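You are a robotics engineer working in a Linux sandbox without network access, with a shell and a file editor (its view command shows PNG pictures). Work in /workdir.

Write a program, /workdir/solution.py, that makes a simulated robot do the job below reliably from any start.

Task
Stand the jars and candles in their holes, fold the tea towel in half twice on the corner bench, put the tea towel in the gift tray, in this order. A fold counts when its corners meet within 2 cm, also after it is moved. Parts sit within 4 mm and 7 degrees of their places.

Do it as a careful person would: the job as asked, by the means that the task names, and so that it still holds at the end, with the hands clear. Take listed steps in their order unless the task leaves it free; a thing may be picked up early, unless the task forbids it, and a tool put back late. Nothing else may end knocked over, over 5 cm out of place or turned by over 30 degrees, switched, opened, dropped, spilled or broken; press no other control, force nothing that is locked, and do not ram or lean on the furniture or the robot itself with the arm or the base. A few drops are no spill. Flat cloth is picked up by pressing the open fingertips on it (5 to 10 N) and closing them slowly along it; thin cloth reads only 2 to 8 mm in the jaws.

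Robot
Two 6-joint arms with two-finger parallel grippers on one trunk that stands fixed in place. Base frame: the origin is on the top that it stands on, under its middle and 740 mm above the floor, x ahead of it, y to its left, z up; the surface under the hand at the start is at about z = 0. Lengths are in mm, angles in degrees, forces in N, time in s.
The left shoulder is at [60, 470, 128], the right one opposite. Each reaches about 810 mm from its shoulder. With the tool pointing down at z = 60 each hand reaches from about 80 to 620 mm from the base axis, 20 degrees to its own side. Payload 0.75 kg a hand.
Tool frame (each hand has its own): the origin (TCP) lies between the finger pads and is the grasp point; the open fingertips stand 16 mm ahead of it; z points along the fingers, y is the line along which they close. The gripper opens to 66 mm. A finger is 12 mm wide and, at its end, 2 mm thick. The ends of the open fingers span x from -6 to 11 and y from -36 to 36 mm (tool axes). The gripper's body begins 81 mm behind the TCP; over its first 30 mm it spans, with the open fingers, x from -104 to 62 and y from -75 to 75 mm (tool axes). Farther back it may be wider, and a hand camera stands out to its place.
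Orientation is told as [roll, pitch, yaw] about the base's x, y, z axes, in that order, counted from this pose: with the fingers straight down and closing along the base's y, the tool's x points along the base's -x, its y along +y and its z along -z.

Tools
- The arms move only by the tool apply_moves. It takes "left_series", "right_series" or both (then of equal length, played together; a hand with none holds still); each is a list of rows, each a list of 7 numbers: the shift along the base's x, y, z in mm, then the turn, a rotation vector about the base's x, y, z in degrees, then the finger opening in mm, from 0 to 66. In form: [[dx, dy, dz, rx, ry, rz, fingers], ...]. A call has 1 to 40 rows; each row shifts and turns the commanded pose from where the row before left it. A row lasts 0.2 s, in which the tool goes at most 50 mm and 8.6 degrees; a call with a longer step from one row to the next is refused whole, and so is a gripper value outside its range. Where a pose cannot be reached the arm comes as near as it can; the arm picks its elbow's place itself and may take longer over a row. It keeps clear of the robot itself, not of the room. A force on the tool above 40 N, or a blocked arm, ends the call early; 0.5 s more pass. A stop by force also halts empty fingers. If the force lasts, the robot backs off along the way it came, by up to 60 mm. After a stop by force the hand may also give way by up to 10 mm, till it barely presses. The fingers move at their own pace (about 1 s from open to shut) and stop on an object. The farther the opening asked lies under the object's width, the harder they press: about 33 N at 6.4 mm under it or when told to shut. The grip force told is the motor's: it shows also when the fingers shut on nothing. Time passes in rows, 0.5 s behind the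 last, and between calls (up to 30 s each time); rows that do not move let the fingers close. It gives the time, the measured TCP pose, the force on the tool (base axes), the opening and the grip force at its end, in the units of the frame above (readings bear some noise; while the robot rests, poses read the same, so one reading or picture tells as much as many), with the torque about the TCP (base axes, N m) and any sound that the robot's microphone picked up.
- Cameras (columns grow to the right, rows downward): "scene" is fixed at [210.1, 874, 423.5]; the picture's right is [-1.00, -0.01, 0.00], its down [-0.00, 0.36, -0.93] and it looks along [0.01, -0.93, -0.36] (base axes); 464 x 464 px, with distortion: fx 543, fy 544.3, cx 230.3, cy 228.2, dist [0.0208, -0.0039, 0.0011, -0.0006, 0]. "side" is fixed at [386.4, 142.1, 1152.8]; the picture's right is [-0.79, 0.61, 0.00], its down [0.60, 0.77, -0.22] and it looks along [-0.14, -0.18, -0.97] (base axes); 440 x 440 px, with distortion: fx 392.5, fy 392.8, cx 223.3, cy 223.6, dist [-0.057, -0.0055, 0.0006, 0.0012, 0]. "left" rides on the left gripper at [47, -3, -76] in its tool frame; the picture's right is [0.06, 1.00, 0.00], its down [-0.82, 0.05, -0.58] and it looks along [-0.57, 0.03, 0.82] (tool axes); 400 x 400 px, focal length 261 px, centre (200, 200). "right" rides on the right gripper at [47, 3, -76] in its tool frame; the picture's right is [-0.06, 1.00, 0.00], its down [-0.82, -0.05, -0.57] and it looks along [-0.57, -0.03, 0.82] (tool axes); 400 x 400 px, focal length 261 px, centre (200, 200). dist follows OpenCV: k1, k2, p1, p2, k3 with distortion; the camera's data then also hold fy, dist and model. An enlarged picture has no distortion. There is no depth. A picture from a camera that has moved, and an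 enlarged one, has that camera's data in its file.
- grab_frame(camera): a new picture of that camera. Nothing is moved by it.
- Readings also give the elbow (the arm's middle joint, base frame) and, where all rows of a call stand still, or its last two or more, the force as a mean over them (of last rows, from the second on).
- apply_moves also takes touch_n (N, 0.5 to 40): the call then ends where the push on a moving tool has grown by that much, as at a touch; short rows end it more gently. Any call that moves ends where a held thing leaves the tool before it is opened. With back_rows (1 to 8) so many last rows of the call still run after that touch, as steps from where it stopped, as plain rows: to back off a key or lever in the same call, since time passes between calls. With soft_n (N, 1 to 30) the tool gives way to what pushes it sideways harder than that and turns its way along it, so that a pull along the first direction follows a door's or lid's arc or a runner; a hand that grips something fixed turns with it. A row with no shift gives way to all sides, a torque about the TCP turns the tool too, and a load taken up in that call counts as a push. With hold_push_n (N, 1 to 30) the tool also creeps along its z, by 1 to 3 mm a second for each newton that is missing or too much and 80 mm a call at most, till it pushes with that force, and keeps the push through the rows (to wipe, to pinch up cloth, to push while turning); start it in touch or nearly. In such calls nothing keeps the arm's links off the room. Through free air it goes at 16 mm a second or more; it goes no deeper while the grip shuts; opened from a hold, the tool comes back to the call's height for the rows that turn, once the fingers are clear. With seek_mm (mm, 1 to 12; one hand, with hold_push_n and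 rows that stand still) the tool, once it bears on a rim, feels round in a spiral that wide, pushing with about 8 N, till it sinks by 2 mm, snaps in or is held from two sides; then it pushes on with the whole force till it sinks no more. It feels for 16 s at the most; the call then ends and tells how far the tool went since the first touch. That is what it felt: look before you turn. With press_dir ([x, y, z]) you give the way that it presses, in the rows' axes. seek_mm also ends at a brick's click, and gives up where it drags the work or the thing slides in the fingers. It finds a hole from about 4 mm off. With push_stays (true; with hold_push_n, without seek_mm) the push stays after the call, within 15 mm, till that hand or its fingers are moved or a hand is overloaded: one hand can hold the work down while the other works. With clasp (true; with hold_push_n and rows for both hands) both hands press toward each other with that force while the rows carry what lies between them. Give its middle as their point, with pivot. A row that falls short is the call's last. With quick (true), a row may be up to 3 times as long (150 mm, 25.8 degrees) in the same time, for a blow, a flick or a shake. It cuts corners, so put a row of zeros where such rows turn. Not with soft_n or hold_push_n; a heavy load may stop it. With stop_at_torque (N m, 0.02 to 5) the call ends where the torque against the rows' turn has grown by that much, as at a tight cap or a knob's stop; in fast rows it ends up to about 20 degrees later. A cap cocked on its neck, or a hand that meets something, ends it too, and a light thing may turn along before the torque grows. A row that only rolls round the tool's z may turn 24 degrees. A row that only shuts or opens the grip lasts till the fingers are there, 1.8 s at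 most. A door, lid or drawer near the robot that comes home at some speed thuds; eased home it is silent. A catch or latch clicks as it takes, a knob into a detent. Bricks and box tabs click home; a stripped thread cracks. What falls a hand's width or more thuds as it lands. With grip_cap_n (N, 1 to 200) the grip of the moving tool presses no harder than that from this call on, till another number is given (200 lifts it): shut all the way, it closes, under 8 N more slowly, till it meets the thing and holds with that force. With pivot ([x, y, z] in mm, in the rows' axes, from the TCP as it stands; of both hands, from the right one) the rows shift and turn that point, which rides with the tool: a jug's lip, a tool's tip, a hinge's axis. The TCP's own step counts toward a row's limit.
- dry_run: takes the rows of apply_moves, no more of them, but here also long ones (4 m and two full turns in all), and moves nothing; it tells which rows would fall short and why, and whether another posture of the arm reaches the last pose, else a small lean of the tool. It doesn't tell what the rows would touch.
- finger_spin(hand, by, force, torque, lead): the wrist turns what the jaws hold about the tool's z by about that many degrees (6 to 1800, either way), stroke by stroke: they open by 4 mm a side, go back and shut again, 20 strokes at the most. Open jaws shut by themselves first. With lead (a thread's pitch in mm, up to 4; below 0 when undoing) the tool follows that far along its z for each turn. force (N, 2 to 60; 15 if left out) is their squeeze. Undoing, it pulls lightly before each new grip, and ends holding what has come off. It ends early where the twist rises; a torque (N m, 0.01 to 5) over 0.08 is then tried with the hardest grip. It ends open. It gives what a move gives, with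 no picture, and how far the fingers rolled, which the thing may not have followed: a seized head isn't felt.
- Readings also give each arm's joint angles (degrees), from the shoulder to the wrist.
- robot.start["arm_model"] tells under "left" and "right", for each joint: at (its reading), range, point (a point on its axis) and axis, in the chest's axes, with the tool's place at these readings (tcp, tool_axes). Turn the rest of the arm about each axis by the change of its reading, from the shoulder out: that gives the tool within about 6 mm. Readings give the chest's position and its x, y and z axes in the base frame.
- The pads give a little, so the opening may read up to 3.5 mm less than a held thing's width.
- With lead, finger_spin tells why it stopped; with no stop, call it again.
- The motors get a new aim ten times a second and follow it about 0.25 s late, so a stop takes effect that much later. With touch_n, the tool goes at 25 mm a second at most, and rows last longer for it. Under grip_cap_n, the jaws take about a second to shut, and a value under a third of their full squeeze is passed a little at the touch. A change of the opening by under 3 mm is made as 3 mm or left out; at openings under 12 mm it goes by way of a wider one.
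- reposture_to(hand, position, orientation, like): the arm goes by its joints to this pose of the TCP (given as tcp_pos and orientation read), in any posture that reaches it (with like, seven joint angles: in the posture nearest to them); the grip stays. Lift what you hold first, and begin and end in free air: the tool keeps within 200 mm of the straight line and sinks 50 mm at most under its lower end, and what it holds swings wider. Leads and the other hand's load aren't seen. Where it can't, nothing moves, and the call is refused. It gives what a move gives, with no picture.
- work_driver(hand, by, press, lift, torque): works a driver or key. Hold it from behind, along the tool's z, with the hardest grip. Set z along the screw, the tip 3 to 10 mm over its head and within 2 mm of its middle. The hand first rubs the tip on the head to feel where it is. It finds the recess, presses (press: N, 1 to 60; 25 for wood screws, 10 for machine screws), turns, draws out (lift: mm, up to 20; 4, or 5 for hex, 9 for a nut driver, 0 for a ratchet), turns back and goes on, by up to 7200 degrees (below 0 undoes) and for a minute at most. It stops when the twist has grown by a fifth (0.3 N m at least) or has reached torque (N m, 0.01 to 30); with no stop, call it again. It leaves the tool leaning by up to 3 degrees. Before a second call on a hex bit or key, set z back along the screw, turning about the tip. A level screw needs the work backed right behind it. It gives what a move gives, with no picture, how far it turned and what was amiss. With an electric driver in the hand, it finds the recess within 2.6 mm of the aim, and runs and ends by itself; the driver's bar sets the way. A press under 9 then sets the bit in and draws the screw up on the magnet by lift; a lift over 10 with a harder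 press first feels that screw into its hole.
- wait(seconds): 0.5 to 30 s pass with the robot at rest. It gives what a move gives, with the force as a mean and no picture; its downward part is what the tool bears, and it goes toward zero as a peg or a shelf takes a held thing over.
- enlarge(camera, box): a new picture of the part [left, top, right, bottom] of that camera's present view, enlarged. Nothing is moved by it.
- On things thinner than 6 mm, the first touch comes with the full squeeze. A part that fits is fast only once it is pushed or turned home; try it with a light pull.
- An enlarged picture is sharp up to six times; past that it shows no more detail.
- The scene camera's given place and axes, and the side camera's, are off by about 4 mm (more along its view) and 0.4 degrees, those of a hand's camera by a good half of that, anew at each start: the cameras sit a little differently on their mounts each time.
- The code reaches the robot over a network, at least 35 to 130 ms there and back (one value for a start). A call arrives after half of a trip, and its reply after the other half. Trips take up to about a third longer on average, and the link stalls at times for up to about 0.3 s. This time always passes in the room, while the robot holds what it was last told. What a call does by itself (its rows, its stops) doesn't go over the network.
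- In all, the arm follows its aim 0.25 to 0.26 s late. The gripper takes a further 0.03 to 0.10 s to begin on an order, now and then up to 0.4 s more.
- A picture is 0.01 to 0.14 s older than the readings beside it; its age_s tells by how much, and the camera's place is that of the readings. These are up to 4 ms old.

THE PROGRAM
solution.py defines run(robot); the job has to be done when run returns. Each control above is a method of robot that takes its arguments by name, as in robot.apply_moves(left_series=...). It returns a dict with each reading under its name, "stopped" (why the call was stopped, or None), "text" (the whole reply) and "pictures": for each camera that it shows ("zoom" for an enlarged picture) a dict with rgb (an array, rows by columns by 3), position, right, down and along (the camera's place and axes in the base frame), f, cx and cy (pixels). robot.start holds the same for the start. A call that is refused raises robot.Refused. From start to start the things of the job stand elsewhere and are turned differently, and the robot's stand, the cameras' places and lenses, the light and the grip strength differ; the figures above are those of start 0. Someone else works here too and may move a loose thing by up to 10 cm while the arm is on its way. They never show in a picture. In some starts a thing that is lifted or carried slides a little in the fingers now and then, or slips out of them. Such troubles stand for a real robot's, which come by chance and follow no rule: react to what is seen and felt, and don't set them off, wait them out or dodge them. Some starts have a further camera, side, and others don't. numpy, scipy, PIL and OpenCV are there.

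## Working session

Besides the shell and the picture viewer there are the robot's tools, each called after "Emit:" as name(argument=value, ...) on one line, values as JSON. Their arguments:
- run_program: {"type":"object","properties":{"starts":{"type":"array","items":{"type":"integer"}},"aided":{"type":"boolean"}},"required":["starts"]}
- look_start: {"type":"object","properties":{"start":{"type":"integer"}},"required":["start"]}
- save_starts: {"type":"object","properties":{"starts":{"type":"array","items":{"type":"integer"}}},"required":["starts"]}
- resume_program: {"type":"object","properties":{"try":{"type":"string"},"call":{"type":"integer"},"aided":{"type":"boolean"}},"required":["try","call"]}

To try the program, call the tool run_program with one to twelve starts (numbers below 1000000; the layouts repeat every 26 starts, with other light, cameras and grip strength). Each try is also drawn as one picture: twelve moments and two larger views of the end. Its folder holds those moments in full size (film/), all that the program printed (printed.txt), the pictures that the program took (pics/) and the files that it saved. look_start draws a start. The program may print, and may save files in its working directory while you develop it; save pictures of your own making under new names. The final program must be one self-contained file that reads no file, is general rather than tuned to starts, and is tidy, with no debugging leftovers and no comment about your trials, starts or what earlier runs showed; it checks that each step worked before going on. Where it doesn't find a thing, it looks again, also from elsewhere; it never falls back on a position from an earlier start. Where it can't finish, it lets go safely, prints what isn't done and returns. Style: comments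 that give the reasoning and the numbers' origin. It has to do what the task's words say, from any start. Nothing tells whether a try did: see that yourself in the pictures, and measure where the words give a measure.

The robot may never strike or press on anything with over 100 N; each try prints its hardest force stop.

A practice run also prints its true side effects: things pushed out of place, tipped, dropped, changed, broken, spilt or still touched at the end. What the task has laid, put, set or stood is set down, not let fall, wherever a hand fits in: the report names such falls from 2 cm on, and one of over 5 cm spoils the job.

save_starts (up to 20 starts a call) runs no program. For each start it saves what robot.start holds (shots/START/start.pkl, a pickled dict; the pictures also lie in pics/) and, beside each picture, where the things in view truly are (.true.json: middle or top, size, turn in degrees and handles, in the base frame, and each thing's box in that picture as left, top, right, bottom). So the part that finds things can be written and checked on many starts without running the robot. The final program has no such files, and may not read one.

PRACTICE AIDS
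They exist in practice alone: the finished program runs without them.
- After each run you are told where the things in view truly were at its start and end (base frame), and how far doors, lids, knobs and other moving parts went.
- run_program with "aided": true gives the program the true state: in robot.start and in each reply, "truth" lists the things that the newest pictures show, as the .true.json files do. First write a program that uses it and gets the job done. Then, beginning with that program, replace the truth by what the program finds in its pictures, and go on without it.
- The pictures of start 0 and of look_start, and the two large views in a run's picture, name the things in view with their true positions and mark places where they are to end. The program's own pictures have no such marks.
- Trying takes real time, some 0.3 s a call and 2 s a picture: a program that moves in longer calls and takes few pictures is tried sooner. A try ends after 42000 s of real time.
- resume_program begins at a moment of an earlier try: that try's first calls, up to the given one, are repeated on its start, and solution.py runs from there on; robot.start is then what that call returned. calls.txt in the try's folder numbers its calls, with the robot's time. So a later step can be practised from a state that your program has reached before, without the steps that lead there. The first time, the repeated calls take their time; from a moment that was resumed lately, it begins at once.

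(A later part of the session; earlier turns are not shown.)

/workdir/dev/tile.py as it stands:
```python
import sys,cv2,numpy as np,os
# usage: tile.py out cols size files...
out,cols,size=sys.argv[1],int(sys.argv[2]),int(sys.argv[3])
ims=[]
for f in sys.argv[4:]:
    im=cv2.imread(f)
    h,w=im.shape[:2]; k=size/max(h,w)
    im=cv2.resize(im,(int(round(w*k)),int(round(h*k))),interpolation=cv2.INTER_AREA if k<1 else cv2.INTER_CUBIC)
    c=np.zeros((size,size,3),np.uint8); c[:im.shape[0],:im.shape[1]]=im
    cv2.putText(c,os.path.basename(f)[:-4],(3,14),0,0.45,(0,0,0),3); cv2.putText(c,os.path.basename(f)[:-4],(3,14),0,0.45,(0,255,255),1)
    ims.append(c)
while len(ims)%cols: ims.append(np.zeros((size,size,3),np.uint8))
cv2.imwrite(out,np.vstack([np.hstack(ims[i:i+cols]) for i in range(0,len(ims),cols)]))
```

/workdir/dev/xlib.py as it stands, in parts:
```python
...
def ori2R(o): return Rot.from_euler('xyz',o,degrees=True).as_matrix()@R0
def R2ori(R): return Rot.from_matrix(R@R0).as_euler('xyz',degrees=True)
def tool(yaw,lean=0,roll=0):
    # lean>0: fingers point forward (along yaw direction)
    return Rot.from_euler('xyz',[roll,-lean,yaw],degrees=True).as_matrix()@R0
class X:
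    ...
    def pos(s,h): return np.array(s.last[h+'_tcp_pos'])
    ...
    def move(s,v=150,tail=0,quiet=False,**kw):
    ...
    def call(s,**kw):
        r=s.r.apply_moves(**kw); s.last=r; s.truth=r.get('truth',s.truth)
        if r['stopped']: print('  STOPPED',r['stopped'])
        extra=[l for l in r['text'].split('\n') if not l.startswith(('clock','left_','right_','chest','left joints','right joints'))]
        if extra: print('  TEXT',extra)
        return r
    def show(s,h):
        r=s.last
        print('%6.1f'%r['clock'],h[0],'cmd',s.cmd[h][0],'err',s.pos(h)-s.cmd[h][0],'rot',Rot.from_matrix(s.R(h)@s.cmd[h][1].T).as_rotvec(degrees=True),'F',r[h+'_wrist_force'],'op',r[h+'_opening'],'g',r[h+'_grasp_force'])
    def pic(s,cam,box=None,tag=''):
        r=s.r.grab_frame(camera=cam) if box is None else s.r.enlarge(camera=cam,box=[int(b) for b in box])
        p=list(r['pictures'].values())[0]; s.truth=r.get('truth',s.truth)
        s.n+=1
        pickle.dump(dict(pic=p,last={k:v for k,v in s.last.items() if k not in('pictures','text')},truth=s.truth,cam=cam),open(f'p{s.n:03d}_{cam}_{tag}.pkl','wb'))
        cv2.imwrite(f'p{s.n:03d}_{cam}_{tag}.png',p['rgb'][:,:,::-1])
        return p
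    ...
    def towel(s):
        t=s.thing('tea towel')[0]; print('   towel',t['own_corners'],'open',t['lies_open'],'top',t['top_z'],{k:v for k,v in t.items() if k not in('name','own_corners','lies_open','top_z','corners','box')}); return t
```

View /workdir/viz/a.png

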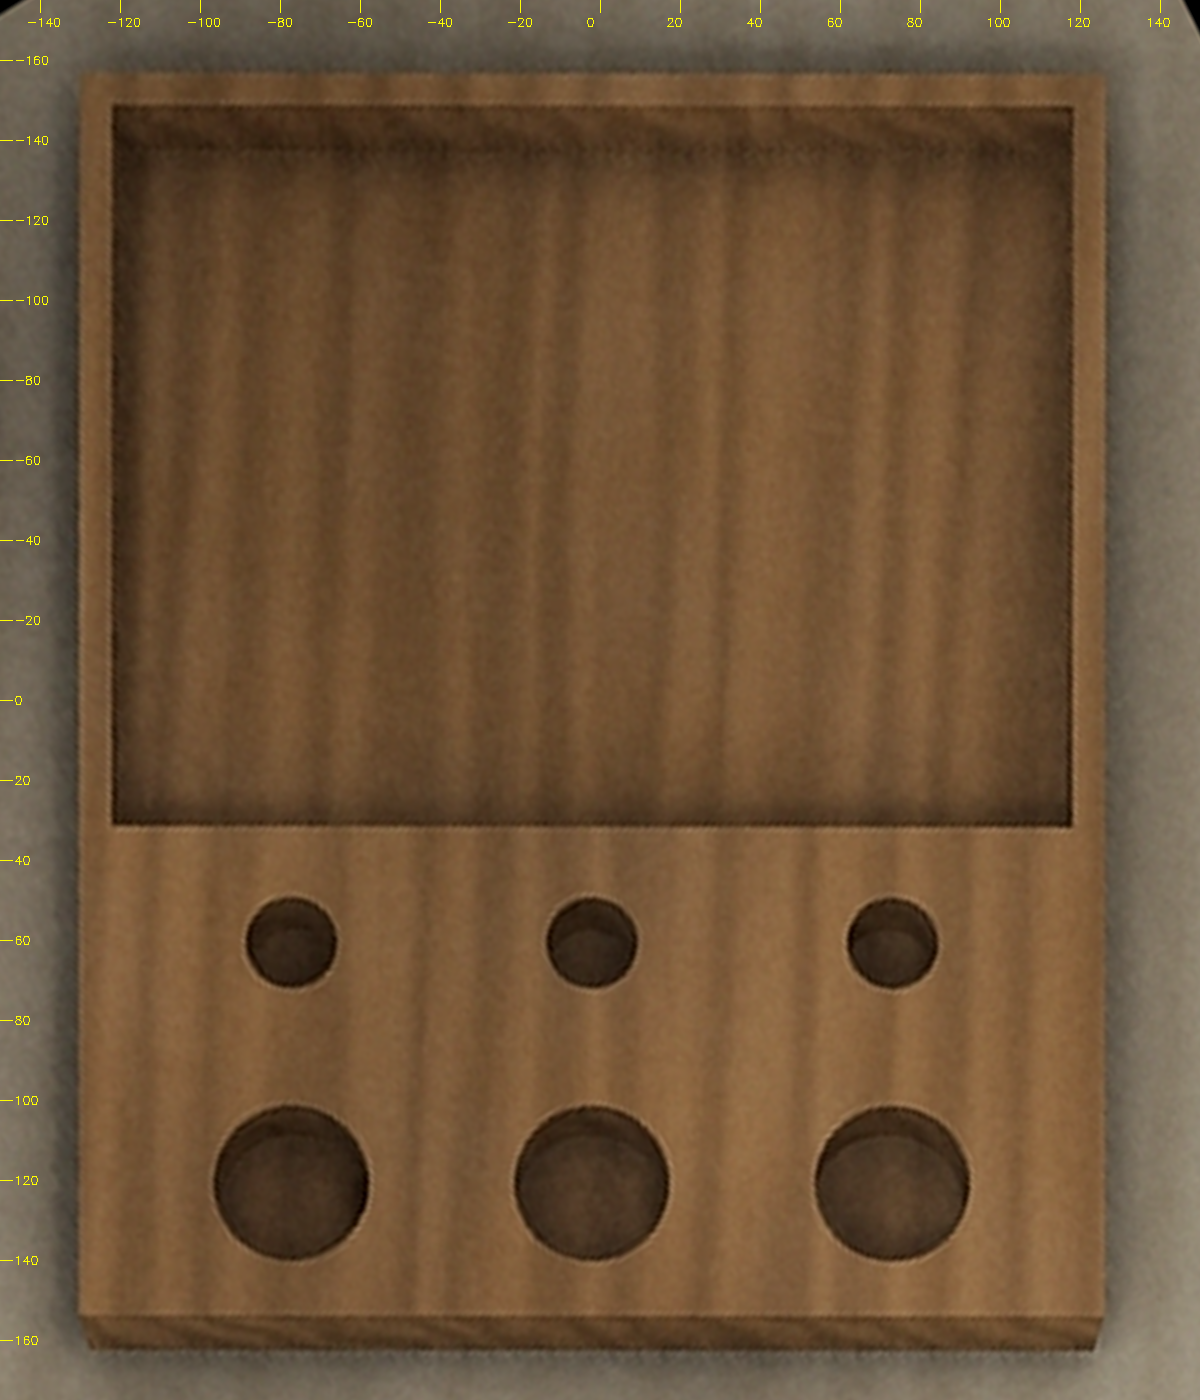

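```bash
cd /workdir; cat > dev/trayfit0.py <<'E'
import numpy as np,cv2,pickle,glob,sys
from scipy.spatial.transform import Rotation as Rot
from scipy.ndimage import map_coordinates
from scipy.optimize import least_squares
np.set_printoptions(precision=1,suppress=True,linewidth=200)
def model():
    P=[];N=[];K=[]
    for y,r in((62,11.5),(122,19.5)):
        for x in(-75,0,75):
            for t in np.linspace(0,2*np.pi,24,endpoint=False):
                n=np.array([np.cos(t),np.sin(t),0]); P.append(np.array([x,y,24])+r*n);N.append(n);K.append(0)
    for a,b,n in(((-120,33),(120,33),(0,1)),((-120,-147),(120,-147),(0,-1)),((-120,-147),(-120,33),(-1,0)),((120,-147),(120,33),(1,0))):
        for t in np.linspace(.03,.97,24):
            P.append([*(np.array(a)*(1-t)+np.array(b)*t),24]);N.append([*n,0]);K.append(1)
    return np.array(P,float),np.array(N,float),np.array(K)
P,N,K=model()
def proj(p,Rm,C,W):
    q=(W-C)@Rm.T; return np.stack([p['f']*q[:,0]/q[:,2]+p['cx'],p['f']*q[:,1]/q[:,2]+p['cy']],1)
def fit(p,c,yaw):
    Rt=Rot.from_euler('z',yaw,degrees=True).as_matrix()
    W=P@Rt.T+[c[0],c[1],0]; Wn=N@Rt.T
    rgb=p['rgb'].astype('f4'); g=np.log(cv2.GaussianBlur(rgb[...,0],(0,0),.7)+10)
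    ok=cv2.erode(((rgb[...,0]>1.15*rgb[...,2])&(rgb[...,0]>30)|(rgb[...,0]>70)).astype('u1'),np.ones((3,3)))
    Rm0=np.array([p['right'],p['down'],p['along']]); Rm0=Rot.from_matrix(Rm0).as_matrix(); C0=np.array(p['position'])
    gb=cv2.GaussianBlur(g,(0,0),2)
    best=(-9,)
    h=K==0
    for a in np.arange(-9,9.1,.6):
        for b in np.arange(-9,9.1,.6):
          for cc in(-4,0,4):
            Rm=Rot.from_rotvec([a,b,cc],degrees=True).as_matrix()@Rm0
            u1=proj(p,Rm,C0,W[h]+4*Wn[h]);u0=proj(p,Rm,C0,W[h]-4*Wn[h])
            s=np.clip(map_coordinates(gb,u1.T[::-1],order=1,mode='nearest')-map_coordinates(gb,u0.T[::-1],order=1,mode='nearest'),-.4,.4).mean()
            if s>best[0]: best=(s,Rm)
    Rm=best[1];C=C0.copy()
    for rng in(7,5,3,2,2):
        u=proj(p,Rm,C,W); t=proj(p,Rm,C,W+np.cross([0,0,1],Wn)*.5)-u; n=np.stack([t[:,1],-t[:,0]],1); n/=np.linalg.norm(n,axis=1)[:,None]
        n*=np.sign(((proj(p,Rm,C,W+Wn)-u)*n).sum(1))[:,None]
        s=np.arange(-rng,rng+.01,.25); S=u[:,None]+s[None,:,None]*n[:,None]
        f=lambda S:map_coordinates(np.exp(g),[S[...,1],S[...,0]],order=1,mode='nearest')
        d=f(S+.7*n[:,None])-f(S-.7*n[:,None])
        j=d.argmax(1); m=d.max(1); v=(m>6)&(map_coordinates(ok,[S[...,1],S[...,0]],order=0).min(1)>0)&(j>0)&(j<len(s)-1)
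        E=S[np.arange(len(j)),j]
        def res(x):
            return np.r_[((proj(p,Rot.from_rotvec(x[:3],degrees=True).as_matrix()@Rm,C+x[3:],W[v])-E[v])*n[v]).sum(1),(C+x[3:]-C0)/100]
        r=least_squares(res,np.zeros(6),loss='cauchy',f_scale=.5 if rng<4 else 1.5)
        Rm=Rot.from_rotvec(r.x[:3],degrees=True).as_matrix()@Rm;C=C+r.x[3:]
    return Rm,C,Rm0,C0,v.sum(),np.median(abs(r.fun))
if __name__=='__main__':
  for run in sys.argv[1:]:
    out=[]
    for f in sorted(glob.glob(run+'/p*_right_*.pkl')):
        d=pickle.load(open(f,'rb')); tr=[t for t in d['truth'] if t['name']=='gift tray'][0]
        Rm,C,Rm0,C0,n,e=fit(d['pic'],tr['centre'],tr['yaw'])
        D=Rm.T@Rm0; w=Rot.from_matrix(D).as_rotvec(degrees=True)
        tcp=np.array(d['last']['right_tcp_pos']); tt=C+D@(tcp-C0)
        q=d['last']['right_joint angles']
        Rz=Rot.from_euler('z',-q[0],degrees=True).as_matrix()
        print(f[-8:-4],np.array(q)[[0,1,3,4,5,6]],'w(arm frame)',Rz@w,'dtcp',Rz@(tt-tcp),n,round(e,2))
        out.append(dict(q=q,Rm=Rm,C=C,Rm0=Rm0,C0=C0,last=d['last'],n=n))
    pickle.dump(out,open(run+'/fits.pkl','wb'))
E
python3 dev/trayfit0.py runs/004_start0 runs/004_start13
```

```text
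ht_0 [ 20.1 -39.1 134.7   5.6  63.1 -13.1] w(arm frame) [ 1.7 -0.2  2.4] dtcp [ 0.3 -0.6  2.5] 119 0.25
ht_1 [ 34.8  -0.2  98.2  -8.4  91.5 -48.1] w(arm frame) [4.  0.  2.3] dtcp [-2.4 -2.2  1.7] 135 0.25
ht_2 [ 29.2  -2.6  98.   -4.   92.7 -40.5] w(arm frame) [ 3.7 -0.2  2.5] dtcp [-1.5 -1.3  2.5] 138 0.25
ht_3 [ 45.9 -18.5 110.2 -11.   84.9  72.9] w(arm frame) [2.4 0.8 2.6] dtcp [-4.   1.3  1. ] 178 0.24
ht_4 [ 34.6 -27.3 123.5  -5.8  72.   26.3] w(arm frame) [2.2 0.5 2.4] dtcp [-2.1 -0.5  1.3] 144 0.25
ht_5 [ 25.4  15.5  81.    1.  106.3   1.4] w(arm frame) [ 4.7 -0.3  2.3] dtcp [ 0.1 -2.8  4.1] 128 0.25
ht_6 [ 19.8   5.9  83.3   6.9 105.8  26. ] w(arm frame) [ 4.3 -0.4  2.8] dtcp [ 0.2 -3.4  4.9] 150 0.25
ht_7 [ 26.8  -9.5  91.    2.1 102.4  23.7] w(arm frame) [ 3.3 -0.2  3.3] dtcp [-1.5 -1.7  3.9] 170 0.25
ht_8 [  9.3 -14.5 106.4  10.   87.1 -76.4] w(arm frame) [ 3.3 -0.6  2.6] dtcp [ 2.1 -0.6  4.3] 155 0.25
ht_9 [ 19.4  14.6  65.5   6.8 120.   18.4] w(arm frame) [ 4.8 -0.8  3.2] dtcp [-1.4 -6.1  5.5] 139 0.23
t_10 [ 27.7  17.7  70.8  -1.  115.   -3.9] w(arm frame) [4.7 0.  2.7] dtcp [ 0.2 -3.8  3.9] 161 0.25
t_11 [ 17.  -16.3  98.    3.3  97.1 -45.9] w(arm frame) [ 3.  -0.2  3.3] dtcp [0.1 0.1 3.2] 137 0.25
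t_12 [ 28.2 -11.7 106.3   0.8  84.9  53.3] w(arm frame) [ 2.7 -0.   2.6] dtcp [-1.8  0.2  3.2] 148 0.24
t_13 [ 39.6 -17.1 101.5  -4.9  94.2  61.7] w(arm frame) [2.7 0.5 3.1] dtcp [-2.6  0.9  2.7] 206 0.24
t_14 [ 29.1   6.8  78.4  -2.5 110.2 -12.4] w(arm frame) [4.1 0.2 3. ] dtcp [-0.1 -2.6  3.7] 168 0.25
t_15 [ 26.  -10.7  98.9   0.2  94.8  -5.5] w(arm frame) [ 3.3 -0.1  3. ] dtcp [-1.  -1.2  3.2] 148 0.24
t_16 [ 52.5 -26.9 112.3 -13.6  87.8  64.3] w(arm frame) [2.  1.  2.9] dtcp [-4.6  2.4 -0.6] 164 0.23
t_17 [ 36.    9.5  77.   -8.8 111.1 -30.3] w(arm frame) [4.2 0.4 2.8] dtcp [-1.2 -2.4  2.6] 167 0.25
t_18 [ 15.3  18.1  65.1  11.2 120.3  26.1] w(arm frame) [ 5.3 -1.1  2.9] dtcp [-1.1 -7.2  6.1] 159 0.24
t_19 [ -3.6 -22.2 114.7  18.1  85.3 -77.8] w(arm frame) [ 3.2 -1.   2.6] dtcp [3.6 0.2 5.2] 148 0.26
t_20 [ 17.3  24.   63.5   8.8 120.9  17.3] w(arm frame) [ 5.  -0.5  2.5] dtcp [ 1.6 -4.8  5.3] 152 0.25
t_21 [  9.  -26.2 123.2  12.8  73.6 -50.2] w(arm frame) [ 2.5 -0.7  2.4] dtcp [ 2.3 -0.   4.4] 135 0.26
ht_0 [ 15.3 -34.4 131.6   7.8  62.4 -18.7] w(arm frame) [ 2.5 -0.6 -2.7] dtcp [0.6 3.9 0.5] 115 0.24
ht_1 [ 32.    2.9  94.1  -8.6  92.2 -51.3] w(arm frame) [ 1.6 -1.  -2.6] dtcp [-1.8  4.4 -2.4] 166 0.24
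ht_2 [ 26.8   1.1  93.3  -4.   93.7 -42.9] w(arm frame) [ 1.7 -1.  -2.6] dtcp [-1.9  4.1 -1.7] 135 0.21
ht_3 [ 42.  -15.7 107.7 -10.9  84.2  69.1] w(arm frame) [ 1.6 -1.2 -2.4] dtcp [-0.7  5.  -2. ] 162 0.26
ht_4 [ 29.9 -23.3 120.3  -4.3  70.9  21.1] w(arm frame) [ 2.  -1.  -2.6] dtcp [-0.1  4.5 -1.4] 126 0.25
ht_5 [ 23.3  19.3  74.5   0.6 108.8  -0.6] w(arm frame) [ 1.  -1.1 -2.5] dtcp [-1.9  3.7 -1.8] 128 0.26
ht_6 [ 17.6  10.4  77.4   6.8 107.5  24.3] w(arm frame) [ 1.2 -1.1 -2.5] dtcp [-2.4  3.4 -0.4] 141 0.26
ht_7 [ 23.9  -5.7  87.    2.  102.6  20.7] w(arm frame) [ 1.8 -0.8 -2.2] dtcp [-1.   3.1 -0.4] 142 0.25
ht_8 [  7.5 -10.  101.5  10.3  88.2 -78.4] w(arm frame) [ 2.1 -0.2 -2.6] dtcp [-0.5  3.  -0.1] 136 0.23
ht_9 [ 17.8  19.6  57.4   6.8 123.2  17.4] w(arm frame) [ 1.1 -0.4 -2.1] dtcp [ 0.2  2.3 -1.1] 146 0.25
t_10 [ 25.9  21.6  64.1  -1.7 117.3  -6.3] w(arm frame) [ 1.2 -0.8 -2.2] dtcp [-0.8  2.5 -1.7] 150 0.25
t_11 [ 14.9 -12.   94.    3.5  97.3 -47.7] w(arm frame) [ 2.1 -0.7 -2.3] dtcp [-1.4  3.5 -0.7] 173 0.24
t_12 [ 25.5  -8.  102.3   0.7  85.3  50.7] w(arm frame) [ 1.5 -1.  -2.6] dtcp [-1.1  3.9 -1.2] 140 0.26
t_13 [ 35.4 -13.8  98.   -4.5  94.   57.3] w(arm frame) [ 1.7 -1.2 -2.2] dtcp [-1.7  4.5 -1.4] 158 0.25
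t_14 [ 27.   10.9  72.1  -3.1 112.5 -15. ] w(arm frame) [ 1.3 -1.  -2.1] dtcp [-1.7  3.6 -1.7] 166 0.25
t_15 [22.7 -7.  94.6  0.8 95.5 -8.9] w(arm frame) [ 1.6 -1.  -2.4] dtcp [-1.4  4.6 -0.5] 139 0.25
t_16 [ 46.6 -24.2 110.1 -12.8  86.5  58.3] w(arm frame) [ 1.7 -1.2 -2.2] dtcp [-0.2  5.4 -2.1] 154 0.25
t_17 [ 33.5  12.9  71.5  -9.2 112.6 -32.9] w(arm frame) [ 1.3 -0.9 -2.1] dtcp [-1.   3.7 -2.1] 184 0.25
t_18 [ 14.1  23.4  55.8  11.  124.1  25.6] w(arm frame) [ 1.1 -0.5 -2.1] dtcp [-0.8  1.9 -0.4] 161 0.26
t_19 [ -4.2 -17.4 110.8  18.2  85.1 -78.6] w(arm frame) [ 2.2  0.  -2.7] dtcp [-0.1  2.7  1. ] 147 0.25
t_20 [ 16.1  29.4  53.9   8.5 125.1  16.3] w(arm frame) [ 1.2 -0.5 -2.2] dtcp [-0.9  0.9 -1.3] 145 0.25
t_21 [  7.1 -21.2 119.3  13.4  73.4 -52.3] w(arm frame) [ 2.1 -0.4 -2.9] dtcp [-0.4  3.6  1.1] 117 0.24
```

```bash
cd /workdir; cat >> dev/xlib.py <<'E'
def pinch(x,h,p,R,op=40,push=7,steps=10,hover=45):
    z=R[:,2]
    p=np.array(p,float)
    x.move(**{h:(p-z*(16+hover),R,op)},v=150,tail=2)
    x.move(**{h:(p-z*(16+8),R,op)},v=80,tail=0)
    r=x.call(**{h+'_series':[[0,0,0,0,0,0,op]]*8},hold_push_n=push); x.show(h)
    r=x.call(**{h+'_series':[[0,0,0,0,0,0,float(o)] for o in np.linspace(op,0,steps+1)[1:]]+[[0,0,0,0,0,0,0]]*3},hold_push_n=push); x.show(h)
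    x.op[h]=0; x.cmd[h][0]=x.pos(h)
def zoomat(x,cam,p,half,tag=''):
    c=x.r.start['pictures'][cam] if cam in x.r.start['pictures'] else None
    if c is None:
        c=x.pic(cam)
    q=np.array([c['right'],c['down'],c['along']])@(np.array(p)-c['position']); u=c['f']*q[:2]/q[2]+[c['cx'],c['cy']]; r=c['f']*half/q[2]
    W=c['rgb'].shape[0]; r=min(r,W/2-1); u=np.clip(u,r,W-r)
    return x.pic(cam,[u[0]-r,u[1]-r,u[0]+r,u[1]+r],tag)
E
cat > solution.py <<'E'
import sys; sys.path.insert(0,'/workdir/dev')
from xlib import *
def run(robot):
    x=X(robot)
    x.move(right=([250,-330,300],))
    t=x.towel(); c=np.array(t['own_corners'][0])
    p=c+[-14,-20,0]; p[2]=0
    R=tool(-30)
    pinch(x,'left',p,R)
    zoomat(x,'scene',p,100); x.pic('left'); x.towel()
    x.move(left=(p+[0,0,60],)); zoomat(x,'scene',p,100); x.pic('left'); x.towel()
    x.move(left=([300,60,200],)); x.pic('scene'); x.towel()
    x.move(left=([280,60,400],tool(-60,60))); x.pic('scene'); x.towel()
    x.move(left=([280,60,560],tool(-60,80)),tail=5); x.pic('scene'); x.towel()
    x.move(right=([200,-260,300],tool(70,50)),tail=3); x.pic('right'); x.pic('side'); x.towel()
E
```

```text
(no output)
```

Emit:
run_program(starts=[0], aided=true)

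```text
start 0: the program ran to its end; ended at 25 s after 19 calls; force stops 0; side effects: none; picture: runs/005_start0/film.png
truly, at the start (base frame, mm): gift tray middle [329.0, -428.0, 12.0], turned -6.0 degrees; jam jar middle [237.0, 359.0, 33.0], turned 2.0 degrees; jam jar middle [353.0, 343.0, 33.0], turned -19.0 degrees; jam jar middle [413.0, 343.0, 33.0], turned -90.0 degrees; beeswax candle middle [256.0, 276.0, 41.0], turned -90.0 degrees; beeswax candle middle [314.0, 279.0, 41.0], turned 149.0 degrees; beeswax candle middle [393.0, 272.0, 41.0], turned -135.0 degrees; tea towel middle [373.0, 5.0, 21.0], its own corners [[387.0, 120.0, 2.0], [318.0, -9.0, 1.0], [394.0, -110.0, 1.0], [404.0, 79.0, 1.0]], 24% lying open; corner bench top [300.0, -22.0, 0.0], turned -90.0 degrees; gift tray top [323.0, -484.0, 6.0], turned -6.0 degrees; plywood goods board middle [330.0, 312.0, 5.0], turned -90.0 degrees; green t-shirt middle [379.0, 510.0, 35.0], its own corners (two of the hem, then the upper outer ends) [[281.0, 488.0, 2.0], [371.0, 475.0, 1.0], [450.0, 439.0, 1.0], [344.0, 608.0, 1.0]], the middle of its top edge [476.0, 549.0, 8.0], 22% lying open
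truly, at the end (base frame, mm): gift tray middle [329.0, -428.0, 12.0], turned -6.0 degrees; jam jar middle [237.0, 359.0, 33.0], turned 2.0 degrees; jam jar middle [353.0, 343.0, 33.0], turned -19.0 degrees; jam jar middle [413.0, 343.0, 33.0], turned -90.0 degrees; beeswax candle middle [256.0, 276.0, 41.0], turned -90.0 degrees; beeswax candle middle [314.0, 279.0, 41.0], turned 149.0 degrees; beeswax candle middle [393.0, 272.0, 41.0], turned -135.0 degrees; tea towel middle [376.0, 15.0, 17.0], its own corners [[395.0, 126.0, 1.0], [315.0, 8.0, 1.0], [390.0, -115.0, 1.0], [411.0, 92.0, 1.0]], 28% lying open; corner bench top [300.0, -22.0, 0.0], turned -90.0 degrees; gift tray top [323.0, -484.0, 6.0], turned -6.0 degrees
   1.8 r cmd [ 250. -330.  300.] err [3.2 4.2 1.5] rot [ 0.4 -0.2 -0. ] F [2.8, 3.0, 3.5] op 66.0 g 0.0
   towel [[387.0, 120.0, 2.0], [318.0, -9.0, 1.0], [394.0, -110.0, 1.0], [404.0, 79.0, 1.0]] open 0.24 top 74.0 {'centre': [373.0, 5.0, 21.0]}
   4.1 l cmd [373. 100.  61.] err [-2.4  0.5  9.4] rot [-1.  -0.1 -0. ] F [0.7, -2.2, 2.7] op 39.9 g 0.1
   5.3 l cmd [373. 100.  24.] err [-2.3  1.   8.4] rot [-1.  -0.1 -0. ] F [1.6, -1.6, 2.1] op 39.9 g 0.1
   7.6 l cmd [373. 100.  24.] err [-0.8 -0.5 -5.9] rot [-1.3 -0.4 -0. ] F [-1.3, 0.2, 14.3] op 39.9 g 0.3
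  11.8 l cmd [373. 100.  24.] err [-1.  -0.2 -5.8] rot [-1.4 -0.1  0.1] F [-0.8, 0.7, 9.4] op 0.0 g 25.8
   towel [[381.0, 117.0, 1.0], [315.0, 8.0, 1.0], [390.0, -115.0, 1.0], [411.0, 92.0, 1.0]] open 0.27 top 55.0 {'centre': [376.0, 15.0, 17.0]}
  13.1 l cmd [373. 100.  60.] err [ -4.5   4.8 -27.2] rot [1.  1.9 0.2] F [0.0, 0.4, -2.8] op 0.0 g 25.4
   towel [[395.0, 126.0, 1.0], [315.0, 8.0, 1.0], [390.0, -115.0, 1.0], [411.0, 92.0, 1.0]] open 0.28 top 55.0 {'centre': [376.0, 15.0, 17.0]}
  15.2 l cmd [300.  60. 200.] err [  1.5   1.4 -26.7] rot [1.1 1.5 0.1] F [0.0, -0.7, -3.1] op 0.0 g 26.1
   towel [[395.0, 126.0, 1.0], [315.0, 8.0, 1.0], [390.0, -115.0, 1.0], [411.0, 92.0, 1.0]] open 0.28 top 55.0 {'centre': [376.0, 15.0, 17.0]}
  18.0 l cmd [280.  60. 400.] err [  1.6  -6.  -15.6] rot [ 1.   1.  -0.6] F [2.1, -5.6, 3.6] op 0.0 g 25.9
   towel [[395.0, 126.0, 1.0], [315.0, 8.0, 1.0], [390.0, -115.0, 1.0], [411.0, 92.0, 1.0]] open 0.28 top 55.0 {'centre': [376.0, 15.0, 17.0]}
  20.9 l cmd [280.  60. 560.] err [ 1.7 -2.9 -9.3] rot [ 0.2  0.3 -1.1] F [-1.7, 4.4, -5.2] op 0.0 g 25.9
   towel [[395.0, 126.0, 1.0], [315.0, 8.0, 1.0], [390.0, -115.0, 1.0], [411.0, 92.0, 1.0]] open 0.28 top 55.0 {'centre': [376.0, 15.0, 17.0]}
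  24.9 r cmd [ 200. -260.  300.] err [0.6 0.1 2.7] rot [-0.   0.8  0.7] F [2.4, 2.3, 3.3] op 66.0 g 0.0
   towel [[395.0, 126.0, 1.0], [315.0, 8.0, 1.0], [390.0, -115.0, 1.0], [411.0, 92.0, 1.0]] open 0.28 top 55.0 {'centre': [376.0, 15.0, 17.0]}
```

```bash
cd /workdir; python3 dev/tile.py viz/a.png 4 345 runs/005_start0/p00[1-4]*.png
```

```text
(no output)
```

View /workdir/viz/a.png

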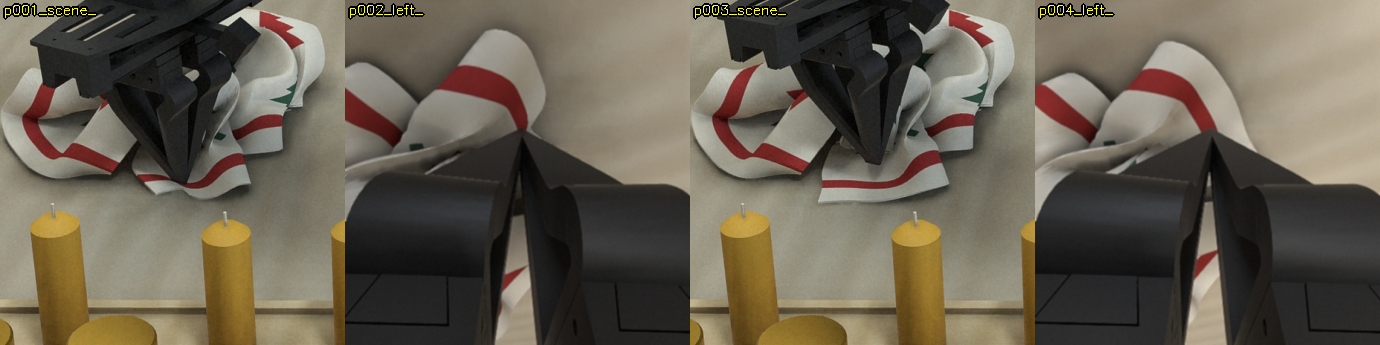

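```bash
cd /workdir; cat > solution.py <<'E'
import sys; sys.path.insert(0,'/workdir/dev')
from xlib import *
def run(robot):
    x=X(robot)
    x.move(right=([250,-330,300],),quiet=True)
    t=x.towel(); c=np.array(t['own_corners'][0])
    p=c+[-20,-28,0]; p[2]=0
    R=tool(-60)
    pinch(x,'left',p,R,op=50,push=8,steps=20)
    zoomat(x,'scene',p,100); x.pic('left'); x.towel()
    x.cmd['left'][0]-=[0,0,20]
    x.move(left=(p+[0,0,90],)); zoomat(x,'scene',p,100); x.pic('left'); x.towel()
    x.move(left=([300,60,200],)); x.pic('scene'); x.towel()
    x.move(left=([280,60,400],tool(-60,60))); x.pic('scene'); x.towel()
    x.move(left=([280,60,560],tool(-60,80)),tail=5); x.pic('scene'); x.towel()
    x.move(right=([200,-260,300],tool(70,50)),tail=3); x.pic('right'); x.pic('side'); x.towel()
E
```

```text
(no output)
```

Emit:
run_program(starts=[2], aided=true)

```text
start 2: the program ran to its end; ended at 27 s after 19 calls; force stops 0; side effects: tea towel is still touched; picture: runs/006_start2/film.png
truly, at the start (base frame, mm): gift tray middle [317.0, -305.0, 12.0], turned -74.0 degrees; jam jar middle [256.0, 394.0, 33.0], turned -90.0 degrees; jam jar middle [330.0, 394.0, 33.0], turned -90.0 degrees; jam jar middle [404.0, 394.0, 33.0], turned -90.0 degrees; beeswax candle middle [256.0, 326.0, 41.0], turned -90.0 degrees; beeswax candle middle [352.0, 326.0, 41.0], turned -94.0 degrees; beeswax candle middle [404.0, 326.0, 41.0], turned -90.0 degrees; tea towel middle [339.0, 25.0, 21.0], its own corners [[338.0, 142.0, 2.0], [279.0, 7.0, 2.0], [370.0, -80.0, 1.0], [404.0, 107.0, 1.0]], 23% lying open; corner bench top [300.0, 28.0, 0.0], turned -90.0 degrees; gift tray top [262.0, -320.0, 6.0], turned -74.0 degrees; plywood goods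 board middle [330.0, 362.0, 5.0], turned -90.0 degrees
truly, at the end (base frame, mm): gift tray middle [317.0, -305.0, 12.0], turned -74.0 degrees; jam jar middle [256.0, 394.0, 33.0], turned -90.0 degrees; jam jar middle [330.0, 394.0, 33.0], turned -90.0 degrees; jam jar middle [404.0, 394.0, 33.0], turned -90.0 degrees; beeswax candle middle [256.0, 326.0, 41.0], turned -90.0 degrees; beeswax candle middle [352.0, 326.0, 41.0], turned -94.0 degrees; beeswax candle middle [404.0, 326.0, 41.0], turned -90.0 degrees; tea towel middle [302.0, 34.0, 370.0], its own corners [[289.0, 45.0, 550.0], [275.0, 58.0, 234.0], [324.0, 60.0, 149.0], [266.0, 62.0, 371.0]], 10% lying open; corner bench top [300.0, 28.0, 0.0], turned -90.0 degrees; gift tray top [262.0, -320.0, 6.0], turned -74.0 degrees
   towel [[338.0, 142.0, 2.0], [279.0, 7.0, 2.0], [370.0, -80.0, 1.0], [404.0, 107.0, 1.0]] open 0.23 top 70.0 {'centre': [339.0, 25.0, 21.0]}
   5.2 l cmd [318. 114.  61.] err [0.  0.7 8.7] rot [-0.8  0.7  0.2] F [0.8, -0.7, 2.2] op 49.9 g 0.1
   6.5 l cmd [318. 114.  24.] err [0.1 1.2 9.7] rot [-0.9  0.6 -0. ] F [1.0, -1.7, 3.4] op 49.9 g 0.1
   8.8 l cmd [318. 114.  24.] err [ 1.1  0.1 -6.2] rot [-1.5  0.4 -0.2] F [0.0, 0.9, 19.5] op 49.9 g 0.1
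  14.0 l cmd [318. 114.  24.] err [ 0.2  0.4 -5.8] rot [-1.4  0.6 -0.1] F [1.5, -2.5, 8.6] op 2.3 g 29.2
   towel [[312.0, 131.0, 1.0], [279.0, 7.0, 2.0], [370.0, -80.0, 1.0], [403.0, 109.0, 1.0]] open 0.23 top 69.0 {'centre': [339.0, 25.0, 20.0]}
  15.7 l cmd [318. 114.  90.] err [-3.4  5.9 -1.7] rot [ 1.1  2.3 -0.4] F [-0.2, -0.1, -3.1] op 2.3 g 29.4
   towel [[308.0, 137.0, 72.0], [279.0, 7.0, 2.0], [370.0, -80.0, 1.0], [403.0, 111.0, 1.0]] open 0.23 top 87.0 {'centre': [340.0, 26.0, 26.0]}
  17.6 l cmd [300.  60. 200.] err [ 0.5  4.1 12.7] rot [-0.5  1.  -0.2] F [-3.9, 7.0, -3.8] op 2.3 g 28.8
   towel [[294.0, 80.0, 196.0], [279.0, 8.0, 2.0], [368.0, -86.0, 1.0], [355.0, 118.0, 2.0]] open 0.21 top 211.0 {'centre': [337.0, 18.0, 50.0]}
  20.1 l cmd [280.  60. 400.] err [ 1.4 -4.6  3.9] rot [ 1.4  1.2 -0.7] F [3.1, -5.7, 4.7] op 2.3 g 28.8
   towel [[287.0, 51.0, 378.0], [284.0, 41.0, 56.0], [336.0, 5.0, 1.0], [238.0, 96.0, 211.0]] open 0.1 top 413.0 {'centre': [300.0, 34.0, 194.0]}
  23.1 l cmd [280.  60. 560.] err [-0.7 -1.9 13. ] rot [ 0.1  0.4 -0.9] F [-2.0, 4.5, -6.0] op 2.3 g 28.7
   towel [[289.0, 45.0, 550.0], [274.0, 59.0, 233.0], [327.0, 58.0, 149.0], [266.0, 68.0, 371.0]] open 0.1 top 584.0 {'centre': [302.0, 34.0, 370.0]}
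  STOPPED stopped in row 13 (right hand): the arm was blocked (upper arm on something outside); the commanded pose is now the measured one
  TEXT ['the right upper arm leant on something, up to 42 N', 'hardest press of base, trunk or arm so far: 38 N', 'stops so far: 1', 'stopped in row 13 (right hand): the arm was blocked (upper arm on something outside); the commanded pose is now the measured one']
  26.3 r cmd [ 222.2 -268.2  289.5] err [0. 0. 0.] rot [ -8.2  11.5 -13. ] F [1.2, -5.8, -3.8] op 66.0 g 0.0
   towel [[289.0, 45.0, 550.0], [274.0, 58.0, 234.0], [324.0, 60.0, 149.0], [266.0, 63.0, 371.0]] open 0.1 top 585.0 {'centre': [302.0, 34.0, 370.0]}
```

```bash
cd /workdir; python3 dev/tile.py viz/a.png 5 280 $(ls -d runs/* | tail -1)/p0*.png
```

```text
(no output)
```

View /workdir/viz/a.png

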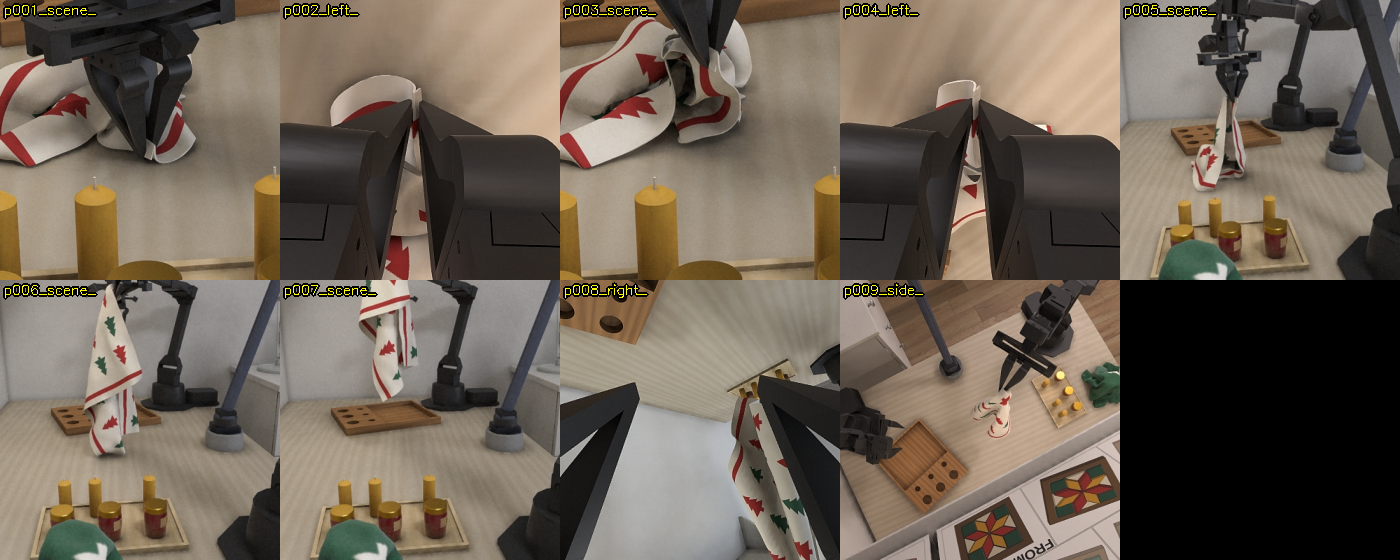

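```bash
cd /workdir; cat > dev/kin.py <<'E'
import numpy as np
from scipy.spatial.transform import Rotation as Rot
def rx(a): c,s=np.cos(a),np.sin(a); return np.array([[1,0,0],[0,c,-s],[0,s,c]])
def ry(a): c,s=np.cos(a),np.sin(a); return np.array([[c,0,s],[0,1,0],[-s,0,c]])
def rz(a): c,s=np.cos(a),np.sin(a); return np.array([[c,-s,0],[s,c,0],[0,0,1]])
SG={'left':-1,'right':1}
def fk(h,q,full=False):
    s=SG[h]; q=np.radians(q)
    S=np.array([60,-470*s,128.])
    A=rz(s*q[0]); B=A@ry(q[1]); E=S+B@[60,0,300]; C=B@ry(q[2]); W=E+C@[0,0,300]
    D=C@rz(s*q[3]); F=D@ry(q[4]); G=F@rz(s*q[5]); P=W+200*G[:,2]
    if not full: return P,G
    ax=np.array([s*A[:,2],A[:,1],A[:,1],s*C[:,2],D[:,1],s*G[:,2]]); pt=np.array([S,S,E,W,W,W])
    J=np.vstack([np.cross(ax,P-pt).T,ax.T])
    return P,G,J,E
def ik(h,P,G):
    s=SG[h]; W=np.array(P)-200*G[:,2]-[60,-470*s,128.]
    a=np.arctan2(W[1],W[0]); r=np.hypot(W[0],W[1]); d=np.hypot(r,W[2]); L=np.hypot(60,300)
    c=(d*d-L*L-9e4)/(600*L)
    if abs(c)>1: return None
    e=np.arccos(c); u=np.arctan2(r,W[2])-np.arctan2(300*np.sin(e),L+300*np.cos(e))
    q2=u-np.arctan2(60,300); q3=u+e-q2
    M=(rz(a)@ry(q2+q3)).T@G
    q5=np.arccos(np.clip(M[2,2],-1,1)); q4=np.arctan2(M[1,2],M[0,2]); q6=np.arctan2(M[2,1],-M[2,0])
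    return np.degrees([s*a,q2,q3,s*q4,q5,s*q6])
E
cat > dev/t1.py <<'E'
import sys; sys.path.insert(0,'dev')
from kin import *; from xlib import *; import glob,re
d=pickle.load(open('shots/0/start.pkl','rb'))
for h in('left','right'):
    q=np.delete(d[h+'_joint angles'],2); P,G=fk(h,q); print(P,d[h+'_tcp_pos'],R2ori(G),ik(h,P,G),q)
p=np.array([222.2,-268.2,289.5]); G=Rot.from_rotvec([-8.2,11.5,-13],degrees=True).as_matrix()@tool(70,50); q=ik('right',p,G); print(q,fk('right',q,1)[3])
for run in('runs/004_start0','runs/004_start13'):
    rng=np.random.default_rng(1); L=[l for l in open(run+'/printed.txt') if ' r cmd' in l]
    E=[];T=[]
    for l,f in zip(L,sorted(glob.glob(run+'/p*_right_*.pkl'))):
        yaw=rng.uniform(-30,90); lean=rng.uniform(-30,25); hgt=rng.uniform(110,260)
        c=np.array(re.search(r'cmd \[(.*?)\]',l).group(1).split(),float); qc=ik('right',c,tool(yaw,lean))
        r=pickle.load(open(f,'rb'))['last']; q=ik('right',r['right_tcp_pos'],ori2R(r['right_orientation']))
        J=fk('right',q,1)[2]; tau=J[:3].T@r['right_wrist_force']/1000+J[3:].T@r['right_ft_torque']
        E.append(qc-q);T.append(tau)
        if run.endswith('0'): print(np.round(qc-q,2).tolist(),np.round(tau,2).tolist(),(q-np.delete(r['right_joint angles'],2)).round(2).tolist())
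    E=np.array(E);T=np.array(T)
    for j in range(6):
        k=np.polyfit(T[:,j],E[:,j],1); print(j,k.round(3).tolist(),np.std(E[:,j]-np.polyval(k,T[:,j])).round(3),np.std(E[:,j]).round(3))
E
python3 dev/t1.py
```

```text
[339.8  97.9 215.7] [339.9, 98.3, 215.8] [ 0.7  0.4 -0.1] [53.1 22.5 61.1 -0.1 97.2 53. ] [53.1 22.5 61.1 -0.1 97.2 53. ]
[ 308.2 -175.2  288.2] [307.8, -175.6, 288.5] [-0.5  0.4 -0. ] [ 49.9   6.9  69.7   0.  104.   49.9] [ 49.9   6.9  69.7   0.  104.   49.9]
[ 39.6 -41.3 120.9  16.6  66.1 -16.5] [ -57.9 -567.4  393. ]
[0.95, 0.3, 0.85, -1.15, -1.67, 1.31] [0.13, -0.17, -1.67, 0.17, -0.77, 0.01] [0.05, -0.09, 0.04, -0.02, -0.01, 0.11]
[0.7, 0.11, 0.4, -1.13, -1.38, 0.42] [-0.05, 0.2, 1.58, 0.19, 0.84, -0.01] [0.07, -0.04, 0.02, -0.02, 0.04, 0.11]
[0.71, -1.37, 0.19, -0.84, -1.13, 1.13] [-0.08, 0.77, 0.76, -0.08, -0.12, -0.01] [0.01, -0.09, 0.11, 0.09, -0.02, 0.08]
[-0.03, -0.05, 0.19, 0.07, -0.17, 0.27] [0.02, -0.3, -1.46, -0.14, -0.81, -0.0] [0.03, -0.08, 0.12, -0.03, 0.02, 0.1]
[-0.2, 0.07, 0.49, -0.08, -0.82, -0.18] [0.19, -0.31, -1.75, -0.01, -0.78, -0.01] [0.06, -0.03, 0.0, -0.01, 0.02, 0.09]
[0.34, 0.83, -1.09, -0.47, 0.1, -0.02] [0.41, 0.28, 1.94, 0.19, 0.97, -0.02] [0.01, -0.13, 0.12, 0.01, -0.01, 0.0]
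[0.0, -0.81, 0.22, -0.1, -0.29, 0.32] [0.11, -0.29, -1.69, 0.16, -0.79, -0.01] [-0.07, -0.1, 0.0, 0.04, -0.01, 0.02]
[0.47, -0.85, 0.96, -0.67, -0.9, 0.07] [-0.12, -0.19, -1.78, -0.03, -0.8, -0.0] [-0.08, -0.07, -0.02, -0.08, 0.02, 0.0]
[0.25, -0.71, 1.07, -0.48, -1.78, -0.08] [0.13, -0.33, -1.41, 0.23, -0.51, -0.0] [-0.08, -0.08, 0.06, 0.08, 0.08, -0.02]
[0.31, 0.72, -0.8, -0.0, 0.25, 0.37] [0.18, 0.62, 2.14, -0.11, 1.03, 0.01] [-0.02, -0.05, -0.06, 0.01, 0.02, 0.09]
[0.36, 0.66, 0.03, -0.74, -0.5, -0.44] [-0.19, -0.6, -0.73, -0.09, 0.01, -0.01] [-0.05, -0.1, 0.1, 0.02, -0.12, 0.04]
[0.59, -1.13, 1.37, -0.64, -1.63, 0.5] [0.13, -0.21, -1.92, 0.14, -0.88, 0.01] [0.04, -0.04, 0.01, 0.0, 0.01, 0.15]
[0.1, 1.41, 0.06, 0.03, -0.46, 0.13] [-0.07, -0.42, -0.78, -0.05, -0.06, -0.05] [0.04, -0.07, 0.09, -0.08, 0.02, 0.08]
[-0.49, -0.07, -0.72, 0.3, -0.35, -0.52] [-0.02, 0.86, 0.85, 0.05, -0.18, -0.05] [-0.01, -0.03, 0.04, -0.05, 0.01, 0.02]
[0.35, 0.73, -0.74, -0.8, -0.06, -0.08] [-0.11, 0.6, 2.02, 0.05, 0.8, 0.02] [0.03, -0.09, 0.14, -0.04, -0.02, 0.08]
[0.12, -0.82, 0.55, -0.4, -0.67, 0.44] [-0.2, -0.35, -1.93, -0.22, -0.88, -0.02] [-0.06, -0.11, 0.01, 0.03, -0.07, -0.04]
[-0.21, -0.17, 0.52, 0.03, -0.12, 0.02] [0.18, 0.08, -1.24, -0.07, -0.98, -0.02] [-0.04, -0.1, 0.12, -0.02, 0.0, -0.05]
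[0.17, 0.38, -0.33, -0.92, -0.61, -0.11] [-0.31, 0.37, 2.06, 0.09, 1.01, -0.0] [-0.01, -0.11, 0.09, 0.02, -0.02, 0.08]
[0.04, 0.89, -1.18, -0.22, 0.19, -0.17] [0.17, 0.54, 1.7, -0.16, 0.83, 0.01] [-0.02, -0.16, 0.1, -0.02, 0.03, 0.06]
[0.78, -0.85, 1.02, -0.32, -2.18, 0.09] [0.06, -0.19, -1.67, 0.37, -0.71, 0.01] [0.05, -0.05, 0.09, 0.02, -0.0, 0.08]
[0.56, 1.17, -1.84, -0.14, 0.83, 0.34] [0.25, 0.22, 1.8, -0.1, 1.03, 0.01] [-0.01, -0.04, -0.12, -0.03, 0.07, 0.01]
[0.92, -0.16, 0.63, -0.64, -1.79, 0.89] [-0.11, -0.07, -1.44, 0.13, -0.79, 0.01] [-0.0, -0.16, 0.12, -0.04, -0.0, 0.13]
0 [-0.151, 0.314] 0.372 0.373
1 [0.304, -0.003] 0.76 0.77
2 [-0.424, -0.004] 0.462 0.821
3 [-0.923, -0.395] 0.378 0.402
4 [0.545, -0.625] 0.65 0.773
5 [6.723, 0.252] 0.432 0.447
0 [-0.468, 0.333] 0.35 0.371
1 [0.078, -0.234] 0.877 0.877
2 [-0.304, 0.633] 0.524 0.735
3 [-0.94, -0.608] 0.448 0.468
4 [0.334, -1.124] 0.755 0.814
5 [-2.846, 0.279] 0.524 0.527
```

```bash
cd /workdir; cat > dev/t2.py <<'E'
import sys; sys.path.insert(0,'dev')
from kin import *; from xlib import *; import glob,re
from scipy.optimize import least_squares
for run,st,nn in(('runs/004_start0',0,22),('runs/004_start13',13,22),('runs/004_start4',4,5)):
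    d=pickle.load(open(f'shots/{st}/start.pkl','rb'))
    rng=np.random.default_rng(1); L=[l for l in open(run+'/printed.txt') if ' r cmd' in l][:nn]
    C=[(np.array(d['right_tcp_pos']),ori2R(d['right_orientation']))];M=[]
    for l,f in zip(L,sorted(glob.glob(run+'/p*_right_*.pkl'))):
        yaw=rng.uniform(-30,90); lean=rng.uniform(-30,25); hgt=rng.uniform(110,260)
        c=np.array(re.search(r'cmd \[(.*?)\]',l).group(1).split(),float); C.append((c,tool(yaw,lean)))
        r=pickle.load(open(f,'rb'))['last']; M.append(np.delete(r['right_joint angles'],2))
    def sim(x):
        b=x[:6]; e=np.zeros(6); out=[]; qp=None; dR=Rot.from_rotvec(x[15:18],degrees=True).as_matrix()
        for (p0,R0_),(p1,R1) in zip(C,C[1:]):
            w=Rot.from_matrix(R1@R0_.T).as_rotvec()
            for t in np.linspace(0,1,9):
                q=ik('right',p0+(p1-p0)*t+x[12:15],Rot.from_rotvec(w*t).as_matrix()@dR@R0_)
                if qp is not None: e=np.clip(e+q-qp,-b,b)
                qp=q
            out.append(q-e-x[6:12])
        return np.array(out)
    r=least_squares(lambda x:np.r_[(sim(x)-M).ravel(),x[12:15]*.02,x[15:]*.1,x[6:12]*.1],np.r_[[.5]*6,[0]*12])
    print(run,r.x.round(2).tolist()); print(np.std(sim(r.x)-M,0).round(2).tolist())
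    print(np.std([fk('right',a)[0]-fk('right',b)[0] for a,b in zip(sim(r.x),M)],0))
E
python3 dev/t2.py
```

```text
runs/004_start0 [0.12, 0.57, 0.38, 0.08, 0.2, 0.15, 0.06, -1.06, 0.2, -0.23, 0.23, 0.03, -4.57, -2.89, 5.42, 0.43, 0.03, -0.04]
[0.3, 0.4, 0.35, 0.31, 0.38, 0.38]
[1.  0.9 1.1]
runs/004_start13 [0.09, 0.75, 0.25, -0.35, 0.07, 0.13, -0.11, -1.22, 0.17, 0.0, 0.31, -0.39, -4.02, -3.33, 8.8, 0.61, 0.02, 0.26]
[0.25, 0.38, 0.33, 0.33, 0.43, 0.37]
[1.3 1.  1.3]
runs/004_start4 [0.2, 0.77, -2.83, 0.33, 0.08, 0.1, 0.11, 0.22, -0.0, -0.39, 1.48, 1.17, 3.87, 4.35, 10.8, 0.61, -0.01, -1.28]
[0.24, 0.36, 0.46, 0.38, 0.37, 0.25]
[1.2 1.4 2.9]
```

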